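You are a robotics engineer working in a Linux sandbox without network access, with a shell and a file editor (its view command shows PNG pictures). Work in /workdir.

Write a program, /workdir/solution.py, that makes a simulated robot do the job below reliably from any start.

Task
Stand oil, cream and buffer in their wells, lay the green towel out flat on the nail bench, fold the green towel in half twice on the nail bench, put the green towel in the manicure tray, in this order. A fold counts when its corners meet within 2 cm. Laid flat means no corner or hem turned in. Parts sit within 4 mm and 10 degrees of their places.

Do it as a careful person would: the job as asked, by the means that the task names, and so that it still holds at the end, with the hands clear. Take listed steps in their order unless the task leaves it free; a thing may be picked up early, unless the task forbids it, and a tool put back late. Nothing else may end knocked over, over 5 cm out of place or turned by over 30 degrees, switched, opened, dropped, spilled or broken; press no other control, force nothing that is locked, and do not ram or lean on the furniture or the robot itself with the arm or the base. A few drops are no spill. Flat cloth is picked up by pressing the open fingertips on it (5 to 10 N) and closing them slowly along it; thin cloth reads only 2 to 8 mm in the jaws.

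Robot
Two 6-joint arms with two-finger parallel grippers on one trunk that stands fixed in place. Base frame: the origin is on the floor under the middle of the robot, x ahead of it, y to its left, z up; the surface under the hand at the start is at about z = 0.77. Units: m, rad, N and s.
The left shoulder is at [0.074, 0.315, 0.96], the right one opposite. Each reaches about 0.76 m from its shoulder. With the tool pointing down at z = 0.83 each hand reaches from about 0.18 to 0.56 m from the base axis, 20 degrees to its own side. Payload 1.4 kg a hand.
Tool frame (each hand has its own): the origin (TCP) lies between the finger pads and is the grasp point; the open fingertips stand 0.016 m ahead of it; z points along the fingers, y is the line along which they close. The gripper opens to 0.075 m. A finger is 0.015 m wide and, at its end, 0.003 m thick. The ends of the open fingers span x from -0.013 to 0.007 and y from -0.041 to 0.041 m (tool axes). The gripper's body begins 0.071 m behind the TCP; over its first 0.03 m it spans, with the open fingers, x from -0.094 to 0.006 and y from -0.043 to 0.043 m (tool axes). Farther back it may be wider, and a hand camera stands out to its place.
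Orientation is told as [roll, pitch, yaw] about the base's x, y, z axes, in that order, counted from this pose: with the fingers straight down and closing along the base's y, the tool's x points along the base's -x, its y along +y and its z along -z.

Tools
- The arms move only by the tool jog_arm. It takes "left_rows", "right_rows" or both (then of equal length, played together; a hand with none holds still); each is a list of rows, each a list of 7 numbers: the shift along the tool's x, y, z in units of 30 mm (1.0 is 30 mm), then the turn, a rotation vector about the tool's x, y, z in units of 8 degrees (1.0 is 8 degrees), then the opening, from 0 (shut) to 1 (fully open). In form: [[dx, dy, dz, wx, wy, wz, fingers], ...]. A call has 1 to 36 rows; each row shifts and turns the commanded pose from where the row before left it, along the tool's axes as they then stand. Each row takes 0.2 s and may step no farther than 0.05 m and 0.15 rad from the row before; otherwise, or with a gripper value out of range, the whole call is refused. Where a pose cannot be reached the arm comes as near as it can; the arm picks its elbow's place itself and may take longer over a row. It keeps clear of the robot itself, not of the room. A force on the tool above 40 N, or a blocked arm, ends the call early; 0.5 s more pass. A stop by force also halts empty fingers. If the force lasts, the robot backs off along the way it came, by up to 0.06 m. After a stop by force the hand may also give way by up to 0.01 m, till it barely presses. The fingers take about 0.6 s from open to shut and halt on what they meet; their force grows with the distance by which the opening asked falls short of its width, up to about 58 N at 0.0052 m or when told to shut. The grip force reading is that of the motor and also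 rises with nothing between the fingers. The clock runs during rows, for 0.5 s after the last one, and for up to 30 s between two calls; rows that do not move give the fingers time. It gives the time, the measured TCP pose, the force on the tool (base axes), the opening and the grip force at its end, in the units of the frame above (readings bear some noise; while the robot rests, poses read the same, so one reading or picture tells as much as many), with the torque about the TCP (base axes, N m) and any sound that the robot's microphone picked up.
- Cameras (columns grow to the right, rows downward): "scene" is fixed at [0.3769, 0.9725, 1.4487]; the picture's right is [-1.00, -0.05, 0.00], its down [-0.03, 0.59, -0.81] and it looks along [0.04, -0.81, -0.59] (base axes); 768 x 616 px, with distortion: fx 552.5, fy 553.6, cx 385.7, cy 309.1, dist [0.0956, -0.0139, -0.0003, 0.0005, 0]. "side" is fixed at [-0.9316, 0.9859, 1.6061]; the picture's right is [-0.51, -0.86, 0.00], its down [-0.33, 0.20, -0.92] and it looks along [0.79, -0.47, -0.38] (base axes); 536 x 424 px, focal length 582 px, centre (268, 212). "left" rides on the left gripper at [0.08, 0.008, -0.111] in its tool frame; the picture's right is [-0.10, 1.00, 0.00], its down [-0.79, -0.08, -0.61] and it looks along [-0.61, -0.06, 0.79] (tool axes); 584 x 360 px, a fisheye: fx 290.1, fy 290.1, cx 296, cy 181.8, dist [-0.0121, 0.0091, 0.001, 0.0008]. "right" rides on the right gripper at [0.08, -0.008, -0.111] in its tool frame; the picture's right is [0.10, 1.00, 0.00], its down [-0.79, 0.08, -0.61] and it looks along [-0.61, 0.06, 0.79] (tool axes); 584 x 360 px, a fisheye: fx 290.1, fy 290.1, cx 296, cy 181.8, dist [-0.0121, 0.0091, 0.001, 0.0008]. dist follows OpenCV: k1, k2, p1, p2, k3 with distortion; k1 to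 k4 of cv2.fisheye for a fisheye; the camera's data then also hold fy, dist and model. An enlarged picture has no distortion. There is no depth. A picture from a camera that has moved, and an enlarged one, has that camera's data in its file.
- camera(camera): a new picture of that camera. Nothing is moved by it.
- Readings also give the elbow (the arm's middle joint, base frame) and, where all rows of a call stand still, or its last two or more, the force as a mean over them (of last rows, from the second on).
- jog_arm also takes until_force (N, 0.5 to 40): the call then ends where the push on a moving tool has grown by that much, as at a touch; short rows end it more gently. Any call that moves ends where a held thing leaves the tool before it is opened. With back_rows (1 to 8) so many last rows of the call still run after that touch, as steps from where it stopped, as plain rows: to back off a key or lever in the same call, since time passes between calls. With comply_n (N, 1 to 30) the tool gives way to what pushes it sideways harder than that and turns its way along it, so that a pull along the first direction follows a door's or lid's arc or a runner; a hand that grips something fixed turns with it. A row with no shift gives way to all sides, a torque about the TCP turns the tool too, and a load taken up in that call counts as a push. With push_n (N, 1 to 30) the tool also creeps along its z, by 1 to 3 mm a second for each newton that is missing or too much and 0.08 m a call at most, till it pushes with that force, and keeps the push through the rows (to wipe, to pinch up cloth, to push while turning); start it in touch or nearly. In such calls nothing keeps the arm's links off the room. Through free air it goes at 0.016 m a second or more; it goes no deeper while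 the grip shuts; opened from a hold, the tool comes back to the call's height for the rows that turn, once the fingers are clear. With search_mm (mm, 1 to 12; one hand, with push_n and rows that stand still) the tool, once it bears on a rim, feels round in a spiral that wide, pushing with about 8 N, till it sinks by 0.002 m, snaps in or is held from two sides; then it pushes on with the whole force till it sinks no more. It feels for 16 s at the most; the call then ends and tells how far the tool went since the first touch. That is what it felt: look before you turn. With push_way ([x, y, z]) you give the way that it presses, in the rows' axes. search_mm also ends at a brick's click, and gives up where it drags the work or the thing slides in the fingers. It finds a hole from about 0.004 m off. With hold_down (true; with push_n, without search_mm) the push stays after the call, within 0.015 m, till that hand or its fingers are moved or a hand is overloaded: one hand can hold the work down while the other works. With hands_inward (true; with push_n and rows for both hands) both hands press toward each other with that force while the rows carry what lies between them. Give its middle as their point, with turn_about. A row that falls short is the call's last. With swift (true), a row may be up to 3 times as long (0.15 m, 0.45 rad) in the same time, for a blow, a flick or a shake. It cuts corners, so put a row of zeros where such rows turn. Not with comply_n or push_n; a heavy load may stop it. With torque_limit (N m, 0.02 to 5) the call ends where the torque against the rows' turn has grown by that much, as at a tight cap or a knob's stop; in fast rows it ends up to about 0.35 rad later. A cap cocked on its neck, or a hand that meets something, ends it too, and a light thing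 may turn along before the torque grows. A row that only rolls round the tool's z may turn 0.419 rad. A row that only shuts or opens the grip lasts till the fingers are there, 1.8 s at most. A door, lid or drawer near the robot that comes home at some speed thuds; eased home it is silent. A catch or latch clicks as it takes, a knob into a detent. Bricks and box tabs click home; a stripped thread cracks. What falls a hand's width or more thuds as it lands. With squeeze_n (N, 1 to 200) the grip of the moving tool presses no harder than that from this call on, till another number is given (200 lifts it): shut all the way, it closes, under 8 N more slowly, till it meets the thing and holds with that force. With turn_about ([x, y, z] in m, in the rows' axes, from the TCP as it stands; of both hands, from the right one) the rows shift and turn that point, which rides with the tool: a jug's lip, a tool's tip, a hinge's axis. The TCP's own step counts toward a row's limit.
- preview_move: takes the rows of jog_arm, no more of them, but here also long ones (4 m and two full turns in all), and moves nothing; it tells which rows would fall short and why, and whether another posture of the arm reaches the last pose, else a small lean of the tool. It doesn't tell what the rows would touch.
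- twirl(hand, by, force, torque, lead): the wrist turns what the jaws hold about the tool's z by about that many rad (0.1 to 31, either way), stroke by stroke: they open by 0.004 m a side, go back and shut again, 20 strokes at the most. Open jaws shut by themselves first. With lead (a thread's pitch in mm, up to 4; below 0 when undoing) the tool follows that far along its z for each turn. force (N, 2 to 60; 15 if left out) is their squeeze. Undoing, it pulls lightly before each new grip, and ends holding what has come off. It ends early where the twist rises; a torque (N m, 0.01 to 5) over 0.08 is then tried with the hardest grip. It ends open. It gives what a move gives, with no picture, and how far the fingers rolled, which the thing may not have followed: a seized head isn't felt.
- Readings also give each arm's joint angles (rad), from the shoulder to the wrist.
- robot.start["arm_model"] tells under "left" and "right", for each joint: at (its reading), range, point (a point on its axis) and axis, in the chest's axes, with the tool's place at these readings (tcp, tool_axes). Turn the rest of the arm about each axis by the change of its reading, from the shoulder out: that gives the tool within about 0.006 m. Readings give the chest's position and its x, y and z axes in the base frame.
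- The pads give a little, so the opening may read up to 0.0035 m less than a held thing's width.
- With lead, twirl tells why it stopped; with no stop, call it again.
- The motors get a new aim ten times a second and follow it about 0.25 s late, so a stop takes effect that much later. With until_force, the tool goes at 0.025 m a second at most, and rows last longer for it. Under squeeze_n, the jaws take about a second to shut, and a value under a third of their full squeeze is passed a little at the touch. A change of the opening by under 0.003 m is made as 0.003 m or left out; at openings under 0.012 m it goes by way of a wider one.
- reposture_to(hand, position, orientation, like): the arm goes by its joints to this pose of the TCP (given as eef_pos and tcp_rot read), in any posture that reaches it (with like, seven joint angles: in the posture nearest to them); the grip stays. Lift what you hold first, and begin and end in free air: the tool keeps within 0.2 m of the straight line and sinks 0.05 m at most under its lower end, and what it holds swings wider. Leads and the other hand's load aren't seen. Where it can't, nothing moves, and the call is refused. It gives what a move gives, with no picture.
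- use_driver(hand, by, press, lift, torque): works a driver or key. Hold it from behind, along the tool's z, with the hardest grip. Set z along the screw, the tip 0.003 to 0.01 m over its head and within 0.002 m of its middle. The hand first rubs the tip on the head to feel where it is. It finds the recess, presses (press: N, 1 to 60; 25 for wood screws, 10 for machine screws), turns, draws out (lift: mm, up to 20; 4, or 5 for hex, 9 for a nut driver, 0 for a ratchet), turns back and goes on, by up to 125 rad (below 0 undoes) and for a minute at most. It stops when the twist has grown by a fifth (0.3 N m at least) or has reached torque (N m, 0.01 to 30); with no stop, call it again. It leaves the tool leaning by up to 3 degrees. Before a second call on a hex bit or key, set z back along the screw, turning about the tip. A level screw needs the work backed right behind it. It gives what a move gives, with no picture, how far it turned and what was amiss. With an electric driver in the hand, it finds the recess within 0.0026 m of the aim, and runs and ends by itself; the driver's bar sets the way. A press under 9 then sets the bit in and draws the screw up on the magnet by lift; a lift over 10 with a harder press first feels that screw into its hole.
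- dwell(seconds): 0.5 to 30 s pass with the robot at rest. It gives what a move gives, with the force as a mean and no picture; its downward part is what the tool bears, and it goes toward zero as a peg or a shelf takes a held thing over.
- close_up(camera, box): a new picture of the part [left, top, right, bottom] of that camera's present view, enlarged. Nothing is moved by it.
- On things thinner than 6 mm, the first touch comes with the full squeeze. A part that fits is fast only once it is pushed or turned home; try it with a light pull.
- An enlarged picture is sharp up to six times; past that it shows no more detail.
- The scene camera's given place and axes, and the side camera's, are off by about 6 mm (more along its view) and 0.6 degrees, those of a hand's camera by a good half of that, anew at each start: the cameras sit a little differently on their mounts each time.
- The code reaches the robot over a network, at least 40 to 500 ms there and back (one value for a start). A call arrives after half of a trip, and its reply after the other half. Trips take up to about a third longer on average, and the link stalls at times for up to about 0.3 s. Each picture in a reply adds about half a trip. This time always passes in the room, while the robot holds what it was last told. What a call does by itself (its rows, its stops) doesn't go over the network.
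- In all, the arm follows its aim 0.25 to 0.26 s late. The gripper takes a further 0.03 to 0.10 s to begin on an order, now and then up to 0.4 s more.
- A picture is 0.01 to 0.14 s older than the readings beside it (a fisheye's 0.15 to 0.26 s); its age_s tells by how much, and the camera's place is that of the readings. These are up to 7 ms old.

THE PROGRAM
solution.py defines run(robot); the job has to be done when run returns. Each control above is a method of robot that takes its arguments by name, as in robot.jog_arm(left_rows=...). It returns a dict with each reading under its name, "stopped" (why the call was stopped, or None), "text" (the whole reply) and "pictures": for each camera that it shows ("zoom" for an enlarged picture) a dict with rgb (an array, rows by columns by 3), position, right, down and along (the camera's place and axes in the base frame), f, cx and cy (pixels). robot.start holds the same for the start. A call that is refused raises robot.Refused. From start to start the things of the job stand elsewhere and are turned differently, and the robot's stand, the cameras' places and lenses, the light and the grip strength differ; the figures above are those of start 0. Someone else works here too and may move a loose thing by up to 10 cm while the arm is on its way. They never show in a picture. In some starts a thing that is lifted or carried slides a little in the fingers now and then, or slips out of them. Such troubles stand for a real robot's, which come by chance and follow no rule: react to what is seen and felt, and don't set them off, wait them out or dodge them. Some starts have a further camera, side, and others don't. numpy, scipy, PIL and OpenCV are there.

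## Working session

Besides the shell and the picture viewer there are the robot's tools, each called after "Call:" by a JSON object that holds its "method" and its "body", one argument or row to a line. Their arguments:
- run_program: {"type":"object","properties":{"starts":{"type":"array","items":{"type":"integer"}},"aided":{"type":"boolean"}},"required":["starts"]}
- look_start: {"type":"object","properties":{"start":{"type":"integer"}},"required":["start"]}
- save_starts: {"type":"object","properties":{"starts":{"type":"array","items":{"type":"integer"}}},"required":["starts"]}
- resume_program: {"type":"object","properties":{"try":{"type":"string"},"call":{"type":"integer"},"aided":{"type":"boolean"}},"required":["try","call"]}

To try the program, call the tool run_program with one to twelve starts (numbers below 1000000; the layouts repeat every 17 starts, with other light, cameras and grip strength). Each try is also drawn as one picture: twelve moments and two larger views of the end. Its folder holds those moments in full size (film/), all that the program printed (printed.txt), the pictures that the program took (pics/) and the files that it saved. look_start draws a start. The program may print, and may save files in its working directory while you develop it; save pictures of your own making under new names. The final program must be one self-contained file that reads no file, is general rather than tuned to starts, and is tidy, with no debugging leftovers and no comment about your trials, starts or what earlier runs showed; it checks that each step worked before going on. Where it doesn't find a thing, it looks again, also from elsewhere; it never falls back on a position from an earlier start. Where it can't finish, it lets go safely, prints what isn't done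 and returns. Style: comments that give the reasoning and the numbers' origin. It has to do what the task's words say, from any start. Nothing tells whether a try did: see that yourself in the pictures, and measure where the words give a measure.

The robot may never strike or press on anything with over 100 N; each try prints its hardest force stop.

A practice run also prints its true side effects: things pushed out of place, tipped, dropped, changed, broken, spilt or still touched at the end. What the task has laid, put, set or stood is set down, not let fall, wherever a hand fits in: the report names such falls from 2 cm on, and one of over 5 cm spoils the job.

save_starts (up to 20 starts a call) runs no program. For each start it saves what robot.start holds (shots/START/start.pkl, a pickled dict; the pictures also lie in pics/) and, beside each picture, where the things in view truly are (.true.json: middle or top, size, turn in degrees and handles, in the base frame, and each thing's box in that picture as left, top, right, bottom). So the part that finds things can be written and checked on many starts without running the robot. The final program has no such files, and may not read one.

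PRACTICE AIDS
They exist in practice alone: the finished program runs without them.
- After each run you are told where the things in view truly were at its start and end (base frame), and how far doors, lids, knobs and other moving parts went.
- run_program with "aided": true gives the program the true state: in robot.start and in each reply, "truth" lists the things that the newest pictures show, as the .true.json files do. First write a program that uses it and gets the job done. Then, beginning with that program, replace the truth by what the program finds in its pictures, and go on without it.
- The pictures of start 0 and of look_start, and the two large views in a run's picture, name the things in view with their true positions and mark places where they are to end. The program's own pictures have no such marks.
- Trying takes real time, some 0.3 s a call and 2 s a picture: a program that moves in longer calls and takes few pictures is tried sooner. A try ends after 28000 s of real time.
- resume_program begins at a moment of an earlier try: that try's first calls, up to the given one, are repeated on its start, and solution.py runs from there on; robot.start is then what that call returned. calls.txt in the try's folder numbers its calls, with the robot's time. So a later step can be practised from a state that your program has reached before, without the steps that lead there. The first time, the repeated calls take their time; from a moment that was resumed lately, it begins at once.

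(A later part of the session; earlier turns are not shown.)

```bash
cd /workdir; cat src/h_cloth.py src/i_pinch.py
```

```text
# -------------------------------------------------------------------------------------- seeing the towel

LONG, SHORT = 0.40, 0.27    # the towel's sides, measured in pictures of it lying flat
CLOTH_Z = BENCH_Z + 0.003   # the top of one layer


def greenness(view):
    """Above zero on the towel. Its green exceeds its red by 6 to 25 %; on wood, white and grey it does not."""
    r, g, b = np.moveaxis(blurred(view.rgb, 0.8), -1, 0)
    return np.minimum((g - r) / (g + r + 20), (g - b) / (g + b + 20) + 0.02) - 0.02


def left_of(v):
    return np.stack([-np.asarray(v)[..., 1], np.asarray(v)[..., 0]], -1)


def turn_between(a, b):
    """The angle by which the direction b lies to the left of a."""
    return np.arctan2(np.sum(left_of(a) * b, -1), np.sum(np.asarray(a) * b, -1))


class Cloth:
    """The towel's outline from above, as far as some pictures show it."""

    plan = Plan((0.12, -0.72), (0.9, 0.66), 0.0015)
    PITCH = 0.002   # the spacing of the points on the rim

    def __init__(self, views, z=CLOTH_Z):
        # Each spot is taken from the nearest camera that sees it.
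        nearest, green = np.full(self.plan.shape, np.inf), np.full(self.plan.shape, np.nan)
        for view in views:
            image = self.plan.draw(view, np.where(view.hidden(), np.float32("nan"), greenness(view)), z, np.nan)
            away = np.where(np.isnan(image), np.inf, np.linalg.norm(self.plan.xy - view.p[:2], axis=-1))
            green, nearest = np.where(away < nearest, image, green), np.minimum(away, nearest)
        self.views, self.z = views, z
        self.unseen = ndimage.binary_dilation(np.isnan(green), iterations=2)
        green = ndimage.binary_opening(green > 0, iterations=1)
        # A finger may cut the towel in two in the picture, so pieces count as one across narrow hidden strips.
        near = ndimage.distance_transform_edt(~green) < 0.03 / self.plan.step
        labels, count = ndimage.label(green | (near & self.unseen))
        sizes = np.bincount(labels[green], minlength=count + 1)
        self.mask = ndimage.binary_fill_holes(green & (labels == np.argmax(sizes)))
        self.area = self.mask.sum() * self.plan.step ** 2
        self.inside = ndimage.distance_transform_edt(self.mask) * self.plan.step
        bare = ndimage.binary_dilation(~self.mask & ~self.unseen, iterations=2)
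        self.outline = self.plan.xy[self.mask & bare & (self.inside < 1.1 * self.plan.step)]

    def extreme(self, direction, near=None, within=1.0):
        """The outline's farthest point in a direction, of those within some distance of a place."""
        points = self.outline
        if near is not None:
            points = points[np.linalg.norm(points - near, axis=1) < within]
        if len(points) < 20:
            raise Lost("the towel is not where it was expected")
        reach = points @ unit(direction)
        return points[reach > reach.max() - 0.001].mean(0)

    def border(self, xy, direction, band):
        """Where the towel ends on a line from a place on it, from the outline within a band on either side of it."""
        along, aside = ((self.outline - xy) @ np.c_[direction, left_of(direction)]).T
        ends = along[(abs(aside) < band) & (along > 0.012)]
        if len(ends) < 5:
            raise Lost("the towel is not where it was expected")
        return xy + direction * np.median(ends)

    def centre(self, xy, direction, band):
        """The middle between the towel's two borders on a line."""
        return (self.border(xy, direction, band) + self.border(xy, -direction, band)) / 2

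    def rectangle(self):
        """The corners of the least rectangle round the towel: near left, near right, far right, far left."""
        if len(self.outline) < 20:
            raise Lost("the towel is not in sight")
        box = cv2.boxPoints(cv2.minAreaRect((self.outline * 1000).astype(np.float32))) / 1000
        box = box[np.argsort([heading(c - box.mean(0)) for c in box])]
        return np.roll(box, -np.argmax(box @ [-1, 1]), axis=0)

    def box_corner(self, about, outward, ahead):
        """Where the towel ends in two directions at right angles, close to a corner that lies about there."""
        about = self.extreme(outward + ahead, about, 0.04)
        own = (self.outline - about) @ np.c_[outward, ahead]
        return about + np.percentile(own[np.linalg.norm(own, axis=1) < 0.045], 93, axis=0) @ [outward, ahead]

    def rims(self):
        """The stretches of the outline that are in plain sight, as evenly spaced points with the towel on their left."""
        unsure = ndimage.binary_dilation(self.unseen, iterations=1)
        for contour in cv2.findContours(self.mask.astype(np.uint8), cv2.RETR_EXTERNAL, cv2.CHAIN_APPROX_NONE)[0]:
            cells = contour[:, 0, ::-1]
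            seen = ~unsure[tuple(cells.T)]
            # A rim that is seen all round is gone round twice, so that no corner falls on its ends.
            order = np.tile(np.arange(len(cells)), 2) if seen.all() else np.roll(np.arange(len(cells)), -np.argmin(seen))
            labels, count = ndimage.label(seen[order])
            for label in range(1, count + 1):
                points = ndimage.gaussian_filter1d(self.plan.place(cells[order[labels == label]]), 1.0, axis=0)
                marks = np.r_[0, np.cumsum(np.linalg.norm(np.diff(points, axis=0), axis=1))]
                steps = np.arange(0, marks[-1], self.PITCH)
                yield np.c_[np.interp(steps, marks, points[:, 0]), np.interp(steps, marks, points[:, 1])]

    @staticmethod
    def bends(rim, reach):
        """How far a rim turns left at each point, between its stretches from 6 mm to so many points either side."""
        k = np.arange(reach, len(rim) - reach)
        turns = np.zeros(len(rim))
        turns[k] = turn_between(rim[k - 3] - rim[k - reach], rim[k + reach] - rim[k + 3])
        return turns

    def free_corners(self):
        """The corners that lie free, with straight hems at about a right angle: place, way it points, and both rims."""
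        found = []
        for rim in self.rims():
            sharp, wide = self.bends(rim, 7), self.bends(rim, 22)
            for k in np.flatnonzero((sharp == ndimage.maximum_filter1d(sharp, 21)) & (abs(wide - np.pi / 2) < 0.4)):
                legs = rim[k::-1], rim[k:]
                bulge = max(abs((leg[3:23] - leg[3]) @ left_of(unit(leg[22] - leg[3]))).max() for leg in legs)
                if sharp[k] > 0.8 and bulge < 0.004:
                    found.append((rim[k], -unit(sum(unit(leg[22] - leg[3]) for leg in legs)), legs))
        return found

    def line_strength(self, start, direction):
        """How plainly a hem's shadow runs on across the towel from a place, within 15 degrees of a direction."""
        best = 0.0
        for view in self.views:
            shade = np.where(view.hidden(), np.float32("nan"), np.log(blurred(view.rgb, 0.7).sum(-1) + 30))
            for turn in np.radians(np.arange(-15, 16, 3)):
                along = way(heading(direction) + turn)
                xy = start + np.arange(0.012, 0.055, 0.002)[:, None, None] * along \
                    + np.arange(-0.008, 0.0081, 0.001)[:, None] * left_of(along)
                strip = sample(shade, view.project(np.dstack([xy, np.full(xy.shape[:2], self.z + 0.004)])), np.nan)
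                strip = strip[np.isfinite(strip).all(1) & (self.plan.value(self.mask, xy) > 0.5).all(1)]
                if len(strip) > 6:
                    best = max(best, abs(np.median(strip[:, 3:] - strip[:, :-3], axis=0)).max())
        return best

    def uncovered(self, leg, sign, length):
        """Whether the hem that a rim starts along lies on top for so far; sign is 1 if the towel is on its left.

        Where two flaps cross, the outline has a notch, and the upper one's hem is seen to run on.
        """
        leg = leg[:int(length / self.PITCH)]
        turns = sign * self.bends(leg, 10)
        events = np.flatnonzero((abs(turns) > 0.45) & (abs(turns) == ndimage.maximum_filter1d(abs(turns), 15)))
        if not len(events):
            return True
        k = events[0]
        if turns[k] > 0:
            return k * self.PITCH > 0.6 * length
        own, other = (self.line_strength(leg[k], leg[k + 2 * s] - leg[k + 10 * s]) for s in (-1, 1))
        log('  notch', mm(leg[k]), 'own %.3f other %.3f' % (own, other))
        return own > other

    def hem_toward(self, grip):
        """A free corner whose long hem runs to a hand that holds its other end, with the way it points; or None."""
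        options = []
        for corner, pointing, legs in self.free_corners():
            length = dist(corner, grip)
            for leg, sign in zip(legs, (-1, 1)):
                # A short hem is 0.27 m at the most, and the diagonal lies 0.6 rad or more off both hems.
                turn = abs(turn_between(leg[22] - leg[3], grip - corner))
                if 0.28 < length < LONG and turn < 0.4 and self.uncovered(leg, sign, length - 0.1):
                    log('  hem?', mm(corner), mm(length), 'turn %.2f' % turn)
                    options.append((turn, corner, pointing))
        return min(options, key=lambda option: option[0])[1:] if options else None


# ------------------------------------------------------------------------------------- handling the towel

class Hands:
    """The moves that the work on the towel is made of. Places are those of the fingertips."""

    EMPTY = 0.0012      # shut on nothing the jaws read 0; each layer of towel adds 1.8 mm
    MOST_LEAN = 0.75    # rad: with the tips on the bench, more lean would bring the camera within 2 cm of it
    PRESS = 0.014       # the arm gives about 2 mm to a newton, so this much lag is the 5 to 10 N a pinch needs
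    OPENING = 0.048     # the towel is too stiff to buckle between fingers much closer than this

    def __init__(self, rig, bench, solids):
        self.rig, self.bench, self.solids = rig, bench, solids
        self.holding = {}   # for each arm that holds the towel: where it was pinched, from the corner
        self.pressed, self.pinched = {}, {}     # for each arm: where its fingertips last pressed, and where they shut

    @staticmethod
    def pose(tip, R):
        return np.asarray(tip) - R @ TIP, R

    def travel(self, goals, height=0.94):
        if self.rig.travel(goals, height=height, rest=2):
            raise Lost("an arm was stopped on its way")

    def survey(self, places, z=CLOTH_Z, yaw=None, twice=False):
        """Look at a place on the bench with each of these arms, from 0.3 m above it.

        A second picture, with the fingers shut, shows what the open ones hide.
        """
        goals = {}
        for arm, xy in places.items():
            arm.grip, goals[arm] = 1.0, arm.view_of(xy[:2], arm.outward(xy) if yaw is None else yaw)
        self.travel(goals)
        views = [self.rig.look(arm) for arm in goals]
        if twice:
            self.rig.fingers({arm: 0.17 for arm in goals})
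            views += [self.rig.look(arm) for arm in goals]
        return Cloth(views, z)

    def overview(self):
        """The towel as the scene camera sees it, with the arms out of the way."""
        self.rig.park()
        return Cloth([self.rig.look(None, [self.bench.place(u, v) for u in (-0.05, 0.42) for v in (-0.6, 0.6)])])

    def grasp(self, arm, cloth, point, opening, chord, margin=0.007):
        """A pinch as near to a point as both fingertips still stand on the towel, closing along a chord if it can."""
        around = point + Plan((-0.06, -0.06), (0.06, 0.06), 0.001).xy.reshape(-1, 2)
        options = []
        for turn in np.radians(np.arange(-60, 61, 15)):
            yaw = wrap(heading(chord) + np.pi / 2 + turn - arm.outward(point), np.pi) + arm.outward(point)
            tips = [around + k * way(yaw + np.pi / 2) * (opening / 2 + 0.002) for k in (-1, 0, 1)]
            inside = np.min([np.minimum(cloth.plan.value(cloth.inside, xy), xy[:, 0] - self.bench.edge - 0.004)
                             for xy in tips], 0)
            far = np.linalg.norm(around - point, axis=1) + (inside < margin)
            xy = around[np.argmin(far)]
            for lean in np.arange(0, self.MOST_LEAN, 0.025) if far.min() < 1 else ():
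                poses = [self.pose(at(xy + shift * unit(chord), BENCH_Z + h), aim(yaw, lean))
                         for shift in (0, opening / 2 + 0.01) for h in (-0.01, 0.1)]
                if min(arm.room(*pose) for pose in poses) > 0.02:
                    if clearance(hand_points(poses[0][0] + 0.01 * UP, poses[0][1], opening), self.solids) > 0.004:
                        options.append((far.min() + 0.02 * lean + 0.03 * abs(turn), xy, aim(yaw, lean)))
                    break
        if not options:
            raise Lost("the %s hand finds no pinch there" % arm.name)
        return min(options, key=lambda option: option[0])[1:]

    def can_pinch(self, arm, cloth, corner, chord):
        """Whether an arm finds a pinch close to a corner."""
        try:
            return dist(self.grasp(arm, cloth, corner, self.OPENING, chord)[0], corner) < 0.06
        except Lost:
            return False

    def pinch(self, cloth, wanted):
        """Pinch up the towel at corners.

        wanted gives for each arm the corner, the way it points, and the way the towel will be stretched from it.
        """
        rig = self.rig
        for attempt in range(3):
            opening = self.OPENING + 0.01 * attempt
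            todo = {arm: want for arm, want in wanted.items() if arm not in self.holding}
            above = {}
            for arm, (corner, _, chord) in todo.items():
                xy, R = self.grasp(arm, cloth, corner, opening, chord)
                arm.grip, above[arm] = opening / 0.075, self.pose(at(xy, BENCH_Z + 0.07), R)
            self.travel(above, 0 if attempt else 0.92)
            plans, offsets = {}, {}
            for arm, (corner, pointing, chord) in todo.items():
                near = Cloth([rig.look(arm)])
                corner = near.extreme(pointing, corner, 0.06)
                xy, R = self.grasp(arm, near, corner, opening, chord)
                # The finger on the towel's side stays put and the other one sweeps the corner toward it.
                sweep = unit(R[:2, 1]) * np.dot(R[:2, 1], unit(chord)) * opening / 2
                plans[arm], offsets[arm] = (xy, R, sweep), xy + sweep - corner
                log(' corner', arm.name, mm(corner), 'true off', mm(off_corner(corner)), 'pinch off', mm(xy - corner), 'taken', mm(offsets[arm]))
            self.holding.update({arm: offsets[arm] for arm in self.take(plans)})
            if all(arm in self.holding for arm in wanted):
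                return
        raise Lost("the towel does not come up in the fingers")

    def take(self, plans, press=PRESS, z=CLOTH_Z, within=0.003):
        """Press the open fingertips on the towel, shut them slowly and lift a little. Returns the arms that hold it.

        plans gives for each arm the place, the tool's axes, and how far the hand moves while it shuts.
        """
        rig = self.rig
        poses = lambda height: {arm: self.pose(at(xy, z + height), R) for arm, (xy, R, _) in plans.items()}
        rig.move(poses(0.015), speed=0.12)
        rig.settle(poses(0.015), within, 2)
        self.press(poses(0), press)
        self.pressed = {arm: arm.tip()[:2] for arm in plans}
        for a in plans: log(' press', a.name, mm(a.tip() - at(plans[a][0], BENCH_Z)), a.force, 'lean %.0f yaw %.0f open %.0f' % (np.degrees(a.lean()), np.degrees(a.yaw()), a.gap * 1000))
        # Rows that only shut the fingers wait for them by themselves; after rows that also move, they need time.
        waits = 3 if any(np.any(sweep) for _, _, sweep in plans.values()) else 1
        commands, grips, shares = {}, {}, np.r_[np.linspace(0.1, 0.8, 8), np.ones(waits)]
        for arm, (_, _, sweep) in plans.items():
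            p, R = arm.pose()
            step = arm.solve(p + at(sweep, -0.001), R) - arm.q
            commands[arm] = [arm.command + step * t for t in shares]
            grips[arm] = arm.grip * (1 - shares)
        stopped = rig.play(commands, grips)
        for _ in range(3):
            stopped = stopped and rig.fingers({arm: 0.0 for arm in plans})
        self.pinched = {arm: arm.tip()[:2] for arm in plans}
        for a in plans: log(' shut', a.name, mm(a.tip() - at(plans[a][0], BENCH_Z)), mm(a.gap), snap(rig, 'shut', a))
        rig.move({arm: self.pose(arm.tip() + [0, 0, 0.025], R) for arm, (_, R, _) in plans.items()}, speed=0.1)
        log(' took', [(a.name, mm(a.gap)) for a in plans], tw())
        return [arm for arm in plans if arm.gap > self.EMPTY]

    def press(self, poses, lag):
        """Go down until each tool trails its command by this much, wherever the surface turns out to be."""
        paths = {arm: [arm.solve(p + [0, 0, z], R) for z in np.linspace(0.011, -lag, 6)] for arm, (p, R) in poses.items()}
        self.rig.follow(paths, free=False)
        depth = {arm: lag for arm in poses}
        for _ in range(3):
            more = {}
            for arm, (p, R) in poses.items():
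                missing = lag - (arm.pose()[0][2] - (p[2] - depth[arm]))
                if missing > 0.003:
                    step = arm.solve(p - [0, 0, depth[arm] + missing], R) - arm.solve(p - [0, 0, depth[arm]], R)
                    more[arm], depth[arm] = [arm.command + step] * 2, depth[arm] + missing
            if not more or self.rig.play(more):
                return

    def carry(self, routes, speed=0.2, rest=1):
        """Move the fingertips through places, each given with the yaw wanted there (None: the arm's own line)."""
        goals = {}
        for arm, route in routes.items():
            goals[arm], p0, yaw0, lean0 = [], arm.tip(), arm.yaw(), arm.lean()
            for leg, (p1, yaw1) in enumerate(route):
                yaw1 = yaw0 + wrap((arm.outward(p1) if yaw1 is None else yaw1) - yaw0)
                for t in np.linspace(0, 1, 7)[1:]:
                    tip = p0 + t * (np.asarray(p1) - p0)
                    R = arm.tool_at(tip, yaw0 + t * (yaw1 - yaw0), lean0 * (1 - t) * (leg == 0))
                    goals[arm].append(self.pose(tip, R))
                p0, yaw0 = np.asarray(p1), yaw1
        self.convey(goals, speed, rest)

    def convey(self, goals, speed, rest=1):
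        """Move through poses with the towel in the fingers."""
        stopped = self.rig.move(goals, speed=speed, rest=rest)
        if any(arm.gap < self.EMPTY for arm in self.holding):
            raise Lost("the towel slipped from the fingers")
        if stopped:
            raise Lost("a move with the towel was stopped")

    def steady(self, arm, tips, yaw):
        """The most upright axes with which the fingertips reach all these places, so that what they hold is not tilted."""
        return aim(yaw, self.least_lean(arm, [(tip, yaw, 0.0) for tip in tips]))

    @staticmethod
    def tilted(yaw, lean, tilt):
        """Tool axes that are leant, and then tilted toward the side of the left finger."""
        return rot_z(yaw) @ rot_x(tilt) @ aim(0, lean)

    def least_lean(self, arm, stops):
        """The least lean that does for all these places of the fingertips, each with its yaw and tilt."""
        for lean in np.arange(0, self.MOST_LEAN, 0.025):
            if min(arm.room(*self.pose(tip, self.tilted(yaw, lean, tilt))) for tip, yaw, tilt in stops) > 0.02:
                return lean
        raise Lost("a place is out of the %s arm's reach" % arm.name)

    def slanted(self, arm, tip, R, least=0.0):
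        """The tool's pose with the fingertips at a place, tilted outward from these axes as little as the arm needs."""
        for tilt in np.arange(least, 1.2, 0.02):
            pose = self.pose(tip, rot_y(-tilt) @ R)
            if arm.room(*pose) > 0.02:
                return pose
        raise Lost("a place is out of the %s arm's reach" % arm.name)

    def span(self, length):
        """The distance between the hands at which a hem of this length, held at its corners, is just taut."""
        return length - sum(np.linalg.norm(offset) for offset in self.holding.values())

    def stretched(self, span, stations, speed=0.15, rest=1):
        """Carry the towel through places (u, h) with the hands side by side, so far apart."""
        # Beyond 0.17 m from the bench's middle a hand would meet the extractor or the tray; within 0.11 m, its fellow.
        self.carry({arm: [(self.bench.place(u, arm.side * np.clip(span / 2, 0.11, 0.17), h), 0.0) for u, h in stations]
                    for arm in self.rig.arms}, speed, rest)

    def release(self, arms, opening=0.026, toward=None, away=(0, 0, 0)):
        """Open the fingers, draw them away and lift them clear.

        A hand for which toward has a direction moves that way as it opens, so that its other finger stays put.
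        """
        rig, commands, grips = self.rig, {}, {}
        for arm in arms:
            p, R = arm.pose()
            side = np.sign(np.dot(R[:, 1], toward[arm])) if toward else 0
            step = arm.solve(p + side * R[:, 1] * opening / 2, R) - arm.q
            commands[arm] = arm.lead([arm.q + step * t for t in np.linspace(0, 1, 6)[1:]])
            grips[arm] = np.linspace(0, opening / 0.075, 6)[1:]
            self.holding.pop(arm, None)
        if rig.play(commands, grips):
            rig.fingers({arm: opening / 0.075 for arm in arms})
        if any(away): log(' open', tw(), snap(rig, 'open', arms[0]))
        poses = {arm: (arm.pose()[0] + away, arm.pose()[1]) for arm in arms}
        rig.move({arm: [(p, R), rig.raised(arm, p, R, p[2] + 0.07)] for arm, (p, R) in poses.items()}, speed=0.15)

    def put_down(self):
        """Lower whatever is still held onto the bench and let go: where it is, if that is low and over the bench."""
        arms = [arm for arm in self.rig.arms if arm.grip < 0.1]
        held = [arm for arm in arms if arm.gap > self.EMPTY]
        self.holding = {}
        try:
            if any(arm.tip()[2] > BENCH_Z + 0.1 or arm.tip()[0] < self.bench.edge for arm in held):
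                if len(held) == 1:
                    self.rig.park(self.rig.other(held[0]))
                # Drawn inward first, what hangs over the bench's edge is pulled up onto it.
                self.carry({arm: [(self.bench.place(u, 0.12 * arm.side, h), None) for u, h in ((0.15, 0.3), (0.2, 0.025))]
                            for arm in held})
            elif held:
                self.rig.move({arm: self.pose(at(arm.tip(), BENCH_Z + 0.025), arm.pose()[1]) for arm in held}, speed=0.1)
        except Lost:
            pass    # it is being let go anyway
        if arms:
            self.release(arms, 0.04)
```

```bash
cd /workdir; cat src/j_spread.py src/k_fold.py
```

```text
class Spreader:
    """Lays the towel out flat, with its long sides along the bench.

    Whatever the towel hangs from, its lowest point is a true corner, and when it is then drawn down onto the bench
    that corner trails. So each lay hands over a corner to pinch for the next, till both ends of a long hem are held.
    """

    def __init__(self, hands):
        self.hands, self.rig, self.bench = hands, hands.rig, hands.bench
        self.drags = 0

    def inspect(self):
        """The towel as both hands see it; if they do not, the scene camera shows them where to look."""
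        hands = self.hands
        cloth = hands.survey({arm: self.bench.place(0.09, 0.17 * arm.side) for arm in self.rig.arms}, yaw=0.0, twice=True)
        if cloth.area < 0.1 * LONG * SHORT:
            cloth = hands.overview()
            if cloth.area < 0.05 * LONG * SHORT:
                raise Lost("the towel is not in sight")
            cloth = hands.survey({self.rig.right: cloth.plan.xy[cloth.mask].mean(0)}, twice=True)
        return cloth

    def take_corner(self, cloth):
        """Take the towel with the right hand: by a corner that lies free, or else by a tip of its outline."""
        hands, arm, middle = self.hands, self.rig.right, cloth.plan.xy[cloth.mask].mean(0)
        self.drags += 1
        tips = [(cloth.extreme(way(angle)), way(angle)) for angle in np.radians(np.arange(0, 360, 30))]
        corners = [corner[:2] for corner in cloth.free_corners()]
        # What sticks out farthest is likeliest to be a true corner. Now and then the order changes, to get out of a rut.
        for group in (corners, tips):
            group.sort(key=lambda tip: dist(tip[0], middle), reverse=self.drags % 4 != 0)
        for corner, pointing in corners + tips:
            if hands.can_pinch(arm, cloth, corner, -pointing):
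                self.rig.park(self.rig.left)
                return hands.pinch(cloth, {arm: (corner, pointing, -pointing)})
        raise Lost("the towel lies out of the right hand's reach")

    def drag(self):
        """Hang the towel from the right hand and draw it down to the right. Returns the way to its trailing end."""
        arm, place = self.rig.right, self.bench.place
        # It hangs as far to the left as the arm gets, and comes down in front of the extractor. On a distant bench
        # it stays nearer the edge, so that the other hand can reach its end.
        u = np.clip(0.46 - self.bench.edge, 0.085, 0.125)
        v = next((v for v in np.arange(0.14, 0, -0.02)
                  if arm.least_lean(place(u, v, 0.49), arm.outward(place(u, v)), most=1.5) is not None), 0.0)
        top, end = place(u, v, 0.49), place(min(u, 0.11), max(v - 0.5, -0.41), 0.02)
        self.hands.carry({arm: [(arm.tip() + [0, 0, 0.12], arm.yaw()), (top, None)]}, 0.25, rest=3)
        log(' hung', round(v, 2), mm(arm.gap), tw())
        # The hand's last turn decides which flap falls on top, so it differs from one drag to the next.
        self.hands.carry({arm: [(top - [0, 0, 0.035], None), (end, (-0.7, 0.0, 0.9)[self.drags % 3])]})
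        log(' dragged', tw())
        return unit((top - end)[:2])

    def lay_outward(self, span):
        """Draw the hanging towel over the bench's edge and down, away from the robot: the edge combs its lower end back."""
        self.hands.stretched(span, [(0.08, 0.12), (0.06, 0.295), (-0.035, 0.295)], 0.2, 3)
        log(' hangs', mm(span), tw())
        self.hands.stretched(span, [(-0.035, 0.215), (0.1, 0.175), (0.29, 0.025)])
        log(' laid out', tw())

    def lay_inward(self, span):
        """Hang the towel over the place of its far hem and draw it down toward the robot."""
        hands = self.hands
        hands.stretched(span, [(0.1, 0.15), (0.25, SHORT + 0.03), (0.345, SHORT + 0.02)], 0.2, rest=3)
        log(' hangs in', tw())
        # A shallow descent at the touch drags the lower hem a little, so that it cannot curl under.
        hands.stretched(span, [(0.27, SHORT - 0.035), (0.13, 0.12), (0.048, 0.02), (0.043, 0.006)], 0.12)
        log(' down', [mm(a.tip()) for a in self.rig.arms], tw())
        hands.release(self.rig.arms, hands.OPENING, {arm: (0, arm.side, 0) for arm in self.rig.arms})

    def join(self, arm, cloth, corner, pointing):
        """Take a corner with the free hand, and lay the towel out between the two."""
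        hands, chord = self.hands, self.rig.other(arm).tip()[:2] - corner
        hands.pinch(cloth, {arm: (corner, pointing, chord)})
        # The towel has lain that long between the two places, so this span cannot strain it.
        self.lay_outward(np.linalg.norm(chord) - np.linalg.norm(hands.holding[arm]))

    def open_out(self):
        """With a corner in the right hand, try to get hold of both ends of a long hem, and lay the towel by them.

        If the left hand gets the opposite corner instead, the other two hang down as flaps and trail when laid. Each
        has a long hem to the hand on the far side from it, and can be taken in exchange if it lies on top.
        """
        hands, (left, right) = self.hands, self.rig.arms
        pointing = self.drag()
        grip = right.tip()
        cloth = hands.survey({left: grip[:2] + 0.34 * pointing}, twice=True)
        tail = cloth.extreme(pointing)
        options = [cloth.hem_toward(grip[:2]), (tail, pointing)]
        log(' length', mm(dist(tail, grip[:2])), 'hem', options[0] is not None)
        option = next((option for option in options if option and dist(option[0], grip[:2]) > 0.27
                       and hands.can_pinch(left, cloth, option[0], -pointing)), None)
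        if not option:
            raise Lost("no corner trails within the left hand's reach")
        hands.carry({right: [(grip + at(0.025 * pointing, 0), 0.0)]})   # slack for the pinch
        self.join(left, cloth, *option)
        # The hand with the poorer hold lets go: more than 6 mm in the jaws is more than one corner.
        arm = right if right.gap > max(0.006, left.gap) else left
        hands.release([arm])
        cloth = hands.survey({arm: self.bench.place(0.08, 0.05 * arm.side)}, yaw=0.0, twice=True)
        grip = self.rig.other(arm).tip()[:2]
        option = cloth.hem_toward(grip)
        log(' swap', arm.name, option is not None)
        if option and hands.can_pinch(arm, cloth, option[0], grip - option[0]):
            self.join(arm, cloth, *option)
        hands.release(list(hands.holding))

    def near_hem(self, cloth):
        """What pinch() needs to take both ends of the hem next to the robot, or None if no long hem lies there."""
        pointing = {arm: np.array([-1.0, arm.side]) for arm in self.rig.arms}
        corners = {arm: cloth.extreme(pointing[arm]) for arm in pointing}
        wanted = {arm: (corners[arm], pointing[arm], corners[self.rig.other(arm)] - corners[arm]) for arm in corners}
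        log('near hem', mm(dist(*corners.values())), 'area %.2f' % (cloth.area / LONG / SHORT))
        if cloth.area > 0.58 * LONG * SHORT and dist(*corners.values()) > LONG - 0.05 and all(
                self.hands.can_pinch(arm, cloth, corner, chord) for arm, (corner, _, chord) in wanted.items()):
            return wanted
        return None

    @staticmethod
    def is_flat(cloth):
        """A corner that is turned in is missing from the outline, and a hem that is turned in makes it short."""
        free = [corner for corner, _, _ in cloth.free_corners()]
        if cloth.area < 0.92 * LONG * SHORT or not free:
            return False
        box = cloth.rectangle()
        corners = np.array([min(free, key=lambda corner: dist(corner, place)) for place in box])
        sides = np.linalg.norm(corners - np.roll(corners, -1, axis=0), axis=1)
        log('flat?', mm(sides), mm(np.linalg.norm(corners - box, axis=1)), 'area %.3f' % (cloth.area / LONG / SHORT))
        # The least that this towel turns in is 2 cm; the cameras measure a side to within 1 cm.
        return (np.linalg.norm(corners - box, axis=1).max() < 0.04 and min(sides[::2]) > LONG - 0.012
                and min(sides[1::2]) > SHORT - 0.023 and np.mean(sides[1::2]) > SHORT - 0.016)

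    def run(self):
        """Returns the towel lying flat."""
        hands, lays = self.hands, 0
        for _ in range(24):
            try:
                cloth = self.inspect()
                log('inspect', tw())
                if self.is_flat(cloth):
                    return cloth
                if self.rig.reply['time'] > TMAX: break  #DEV
                hem = self.near_hem(cloth) if lays < 5 else None
                lays = lays + 1 if hem else 0
                if not hem:
                    self.take_corner(cloth)
                    self.open_out()
                    continue
                # Each long hem in turn gets to hang free and to trail; only the inward lay leaves the held one flat.
                hands.pinch(cloth, hem)
                if lays % 2:
                    self.lay_inward(hands.span(LONG))
                else:
                    self.lay_outward(hands.span(LONG))
                    hands.release(self.rig.arms)
            except Lost as lost:
                log('LOST', lost)
                hands.put_down()
        raise Trouble("the towel does not come to lie flat")


class Folder:
    """Folds the flat towel twice and puts it in the tray."""

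    INSET = 0.03    # how far from the short hems the first fold is pinched
    # The second fold leaves the outer layer 2 cm behind the inner one, as it has farther to go round. Pinches that
    # are turned by this much (rad) slide the halves of the first fold along each other, which makes up for half of it.
    SKEW = 0.3
    TILT = -0.28    # rad: at the packet's fold, this brings the outer fingertip lower than the inner by its thickness

    def __init__(self, hands, tray, standing):
        self.hands, self.rig, self.bench, self.tray, self.standing = hands, hands.rig, hands.bench, tray, standing
        # The once folded towel is laid where the right hand reaches its left end and the left hand its middle.
        self.home = np.array([min(self.bench.edge + 0.11, 0.5), min(-0.14, tray.box(0)[:, 1].min() - LONG / 2 - 0.042)])
        self.packet = None  # about where the twice folded towel lies

    @staticmethod
    def axes(cloth):
        """The middle of the towel's rectangle, the way of its longer sides (to the left), and its length and width."""
        a, b, c, _ = corners = cloth.rectangle()
        long, short = sorted([a - b, c - b], key=np.linalg.norm, reverse=True)
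        return corners.mean(0), unit(long) * np.sign(long[1]), np.linalg.norm(long), np.linalg.norm(short)

    def checked(self, cloth, lengths, widths, what):
        """The towel, if it makes a full rectangle of about this size. Layers that do not meet make it larger."""
        _, _, length, width = self.axes(cloth)
        log(what, mm([length, width]), 'fill %.2f' % (cloth.area / length / width), pairs(), tw())
        if not (lengths[0] < length < lengths[1] and widths[0] < width < widths[1] and cloth.area > 0.8 * length * width):
            raise Lost("the towel is not %s" % what)
        return cloth

    def hover(self, places, opening, height=0.05):
        """Bring the open fingers over places, each given with the tool's axes."""
        for arm in places:
            arm.grip = opening / 0.075
        self.hands.travel({arm: self.hands.slanted(arm, at(xy, BENCH_Z + height), R) for arm, (xy, R) in places.items()}, 0.9)

    def lift(self, plans, height, least, press=Hands.PRESS):
        """Pinch up the towel where its top lies so high; the jaws have to read at least so much."""
        hands = self.hands
        hands.holding = {arm: np.zeros(2) for arm in hands.take(plans, press, BENCH_Z + height, 0.0015)}
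        if min(arm.gap for arm in plans) < least:
            raise Lost("the towel does not come up in the fingers")

    def see_flat(self):
        cloth = Spreader(self.hands).inspect()
        if not Spreader.is_flat(cloth):
            raise Lost("the towel no longer lies flat")
        return cloth

    def first_fold(self, cloth):
        """Long hem onto long hem, with both hands.

        A pinch leaves a ripple that would spoil the corners' meeting, so the towel is pinched on the line of the fold.
        Lifted, its halves hang side by side with their corners free, and they are drawn down onto the bench together.
        """
        hands, rig = self.hands, self.rig
        middle, along, _, _ = self.axes(cloth)
        ahead = -left_of(along)
        places = {}
        for arm in rig.arms:
            xy = middle + arm.side * along * (LONG / 2 - self.INSET)
            places[arm] = xy, hands.steady(arm, [at(xy, BENCH_Z + h) for h in (-0.01, 0.03)], heading(-arm.side * along) + self.SKEW)
        self.hover(places, hands.OPENING)
        for arm, (xy, R) in places.items():
            near, outward = Cloth([rig.look(arm)]), arm.side * along
            centre, end = near.centre(xy, ahead, 0.018), near.border(xy - 0.02 * outward, outward, 0.03)
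            if true('green towel'): C = corners(); ends = C[np.argsort(C[:, 1] * arm.side)[2:], :2]; log(' true', mm(np.dot(ends.mean(0) - centre, ahead)), mm(dist(*ends)))  #DEV
            log(' centre', arm.name, mm(centre - xy), 'inset', mm(dist(end, xy)), 'width', mm(dist(near.border(xy, ahead, 0.018), near.border(xy, -ahead, 0.018))))
            if dist(centre, xy) > 0.025 or abs(np.dot(end - xy, outward) - self.INSET) > 0.025:
                raise Lost("the towel has been moved")
            places[arm] = centre, R
        self.lift({arm: (xy, R, (0, 0)) for arm, (xy, R) in places.items()}, 0.003, 0.003)
        span, depth = dist(*(xy for xy, _ in places.values())), SHORT / 2 - hands.OPENING / 2
        routes = {}
        for arm, (xy, R) in places.items():
            end, R = self.home + [-0.07, arm.side * span / 2], rot_z(-self.SKEW) @ R
            # The way down is shallow while the hems touch, so that both halves trail and neither can splay forward.
            routes[arm] = [hands.slanted(arm, at(xy, BENCH_Z + depth + 0.045), R)] + [
                hands.slanted(arm, at(end + [back, 0], BENCH_Z + h), rot_z(-heading(ahead)) @ R) for back, h in (
                    (depth + 0.08, depth + 0.05), (depth + 0.075, depth + 0.035), (depth - 0.025, depth - 0.025),
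                    (0.03, 0.035), (0, 0.012))]
        hands.convey({arm: route[:2] for arm, route in routes.items()}, 0.12, rest=3)
        log(' hangs', [mm(a.gap) for a in rig.arms], [mm(a.tip()) for a in rig.arms], [round(np.degrees(a.lean())) for a in rig.arms], tw())
        hands.convey({arm: route[2:] for arm, route in routes.items()}, 0.1)
        log(' down', [mm(a.tip()) for a in rig.arms], tw())
        hands.release(rig.arms, 0.04)

    def see_strip(self):
        places = {arm: self.home + [-0.02, 0.16 * arm.side] for arm in self.rig.arms}
        return self.checked(self.hands.survey(places, CLOTH_Z + 0.003, 0.0), (0.39, 0.445), (0.125, 0.168), "folded once")

    def second_fold(self, cloth):
        """Short hem onto short hem: the right hand turns the left half over like a page, and the other stays as it lies.

        One finger stands on the bench beyond the hem and sweeps both layers up against the other, which pins them.
        """
        hands, rig, arm = self.hands, self.rig, self.rig.right
        opening, reach, inset = 0.07, 0.063, 0.042   # the inner finger stands so far from the short and the long hem
        along = self.axes(cloth)[1]
        start, goal = (cloth.extreme(side * along - left_of(along)) for side in (1, -1))
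        along = unit(start - goal)
        ahead = -left_of(along)
        place = lambda: start - inset * ahead - along * (reach - opening / 2)
        yaw = heading(ahead)
        # Some lean keeps the hand's body from the extractor at the end of the turn.
        lean = max(hands.least_lean(arm, [(at(place() + 0.01 * along, BENCH_Z + h), yaw, -0.05) for h in (-0.01, 0.04)]), 0.25)
        R = hands.tilted(yaw, lean, -0.05)
        rig.park(rig.left)
        self.hover({arm: (place(), R)}, opening)
        start = Cloth([rig.look(arm)], CLOTH_Z + 0.003).box_corner(start, along, ahead)
        if true('green towel'): C = corners()[:, :2]; log(' start', mm(start), mm((C - start) @ along), mm((C - start) @ ahead), 'lean %.0f' % np.degrees(lean))  #DEV
        self.lift({arm: (place(), R, -along * opening / 2)}, 0.005, 0.006, 0.018)
        spot, held = hands.pinched[arm], start - hands.pressed[arm] + along * opening / 2
        # By as much as the hand fell short of its sweep, the towel has been dragged to the left.
        goal = goal + along * (opening / 2 - np.dot(hands.pressed[arm] - spot, along))
        # Let go, the hem springs out to 26 mm less than the length it was held by, and 9 mm ahead (both measured).
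        end = lambda: goal + along * (np.dot(held, along) - 0.026) - ahead * (np.dot(held, ahead) + 0.009)
        # The arc keeps inside the circle round the fold, so that the lower half is never pulled at.
        arc = lambda *stops: [hands.pose(at(spot + s * (end() - spot), BENCH_Z + h), hands.tilted(yaw, lean, tilt))
                              for s, h, tilt in stops]
        hands.convey({arm: arc((0.15, 0.055, 0), (0.4, 0.08, 0), (0.6, 0.08, 0))}, 0.1, rest=2)
        log(' mid', mm(arm.gap), 'held', mm(held), tw())
        try:
            if arm.gap < 0.006:
                raise Lost("a layer slipped from the fingers")
            goal = Cloth([rig.look(arm)], CLOTH_Z + 0.003).box_corner(goal, -along, ahead)
        except Lost:
            hands.convey({arm: arc((0.4, 0.08, 0), (0.15, 0.055, 0), (0, 0.02, 0))}, 0.1)
            raise
        if true('green towel'): C = corners()[:, :2]; log(' goal', mm(goal), mm((C - goal) @ along), mm((C - goal) @ ahead))  #DEV
        route = arc((0.82, 0.06, 0.5), (0.94, 0.035, 0.8), (1, 0.016, 0.8))
        hands.convey({arm: route}, 0.1)
        rig.settle({arm: route[-1]}, 0.003, 1)
        log(' down', mm(arm.gap), mm(arm.tip() - at(end(), BENCH_Z)), tw())
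        # Freed, the pinched hem springs open. The lower finger is then drawn out from under it.
        hands.release([arm], opening, {arm: UP}, at(-opening * along, 0.01))
        self.packet = goal + along * LONG / 4 - ahead * SHORT / 4

    def see_packet(self):
        arm = self.rig.right if self.packet[1] < 0 else self.rig.left
        self.rig.park(self.rig.other(arm))
        cloth = self.hands.survey({arm: self.packet}, CLOTH_Z + 0.01, 0.0, twice=True)
        self.packet = self.axes(cloth)[0]
        return self.checked(cloth, (0.185, 0.228), (0.125, 0.172), "folded twice")

    def into_tray(self, cloth):
        """Take the packet by its fold, which holds all layers together, and draw it over the rim into the open part."""
        hands, rig, arm, opening = self.hands, self.rig, self.rig.left, 0.055
        tray = self.tray = track_tray(rig, self.tray)[0]
        middle, along, length, _ = self.axes(cloth)
        # One finger stands on the bench beside the fold and pushes it up against the other, which pins the packet.
        yaw, xy = heading(-left_of(along)), middle + along * (length / 2 + 0.012 - opening / 2)
        lean = hands.least_lean(arm, [(at(xy - along * back, BENCH_Z + h), yaw, self.TILT)
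                                      for back in (0, 0.03) for h in (-0.005, 0.035)])
        R = hands.tilted(yaw, lean, self.TILT)
        if clearance(hand_points(*hands.pose(at(xy, BENCH_Z + 0.008), R), opening), self.standing) < 0.003:
            raise Lost("the hand has no room beside the towel")
        self.hover({arm: (xy, R)}, opening, 0.06)
        near = Cloth([rig.look(arm)], BENCH_Z + 0.014)
        seen = near.border(xy - 0.03 * along, along, 0.02) + along * (0.012 - opening / 2)
        log(' fold', mm(seen - xy), 'lean', round(np.degrees(lean)))
        if dist(seen, xy) > 0.03:
            raise Lost("the towel has been moved")
        self.lift({arm: (seen, R, -along * opening / 2)}, 0.008, 0.006)
        route, last = self.way_in(tray, hands.pinched[arm], along, length, lean)
        try:
            hands.convey({arm: route}, 0.12)
            log(' enters', mm(arm.gap), tw())
            hands.convey({arm: last}, 0.08)
        finally:
            self.packet = arm.tip()[:2] - 0.07 * along
        log(' down', mm(arm.tip()), tw())
        hands.release([arm], 0.028)

    def way_in(self, tray, spot, along, length, lean):
        """The poses by which the left hand draws the packet from a spot into the tray, and those that set it down."""
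        hands, arm = self.hands, self.rig.left
        quarters = round(tray.yaw / (np.pi / 2))
        yaw = tray.yaw - quarters * np.pi / 2
        inward, goal = way(yaw + np.pi / 2), tray.to_base(tray.OPEN_MIDDLE)[:2]
        # The hems trail 3 cm less than the packet's length behind the fingers, and have to clear the rim.
        stop = max(length / 2, length + 0.006 - tray.OPEN_HALF[1 - quarters % 2]) - 0.03
        stops = [(goal + s * inward, h) for s, h in ((-0.17, 0.065), (0.0, 0.06), (stop - 0.015, 0.045), (stop, 0.026))]
        stops = [(xy, h) for xy, h in stops[:2] if np.dot(xy - spot, inward) > 0.06] + stops[2:]
        # A trailing end follows late, so the hand swings a little beyond the tray's line first.
        if np.dot(stops[0][0] - spot, inward) > 0.15:
            aside = np.dot(goal - spot, left_of(inward))
            stops.insert(0, (spot + 0.11 * inward + 1.2 * aside * left_of(inward), 0.06))
        before = [hands.slanted(arm, at(xy, BENCH_Z + h), hands.tilted(yaw, lean, self.TILT))
                  for xy, h in stops if np.dot(xy - goal, inward) < -0.1]
        # The hand's axes change no more than it takes to keep 15 mm from the things in the wells, and off the mirror.
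        options = []
        for new, tilt in itertools.product(np.arange(0, hands.MOST_LEAN, 0.025), (self.TILT, 0.0, 0.15)):
            poses = [hands.pose(at(xy, BENCH_Z + h), hands.tilted(yaw, new, tilt)) for xy, h in stops[len(before):]]
            if min(arm.room(*pose) for pose in poses[-2:]) > 0:
                clear = min(clearance(hand_points(*pose, 0.028), self.standing) for pose in poses[-2:])
                options.append((min(clear, 0.015) - 0.002 * (abs(new - lean) + tilt), poses))
        if not options:
            raise Lost("the tray is out of the left hand's reach")
        poses = before + max(options, key=lambda option: option[0])[1]
        log(' way in', 'lean %.2f' % lean, np.round(poses[-1][1][:, 2], 2), mm(max(o[0] for o in options)), mm(stop))
        start = hands.pose(at(spot + 0.03 * along, BENCH_Z + 0.05), hands.tilted(heading(-left_of(along)), lean, self.TILT))
        return [start] + poses[:-1], poses[-1:]

    def in_tray(self, cloth):
        """Whether the packet lies within the tray's walls, and keeps off the wells."""
        own = self.tray.to_own(cloth.outline)
        log(' beyond', mm(own.min(0)), mm(own.max(0)))
        return np.all(abs(own) < Tray.HALF + 0.002) and own[:, 1].max() < Tray.WELLS["cream"][1] - 0.01

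    def repeat(self, see, step, cloth=None):
        """Do a step, and again if it fails but leaves the towel in shape; see() objects if it does not."""
        for _ in range(3):
            cloth = cloth or see()
            try:
                return step(cloth)
            except Lost as lost:
                log('LOST', lost)
                self.hands.put_down()
                cloth = None
        raise Lost("the towel cannot be taken up")

    def run(self, done):
        """Do the towel's steps, and note each in done. If a fold goes wrong, the towel is laid out flat again."""
        first = len(done)
        for _ in range(6):
            del done[first:]
            cloth = Spreader(self.hands).run()
            done.append("flat")
            checkpoint(self.rig, 'flat%d' % _)  #DEV
            try:
                self.repeat(self.see_flat, self.first_fold, cloth)
                self.repeat(self.see_strip, self.second_fold)
                cloth = self.see_packet()
                break
            except Lost as lost:
                log('LOST', lost)
                self.hands.put_down()
        else:
            raise Trouble("the folds do not come out right")
        done.append("folded")
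        checkpoint(self.rig, 'packet', packet=self.packet)  #DEV
        for _ in range(3):
            self.repeat(self.see_packet, self.into_tray, cloth)
            cloth = self.see_packet()
            if self.in_tray(cloth):
                done.append("in the tray")
                return
        raise Trouble("the towel does not lie within the tray")
```

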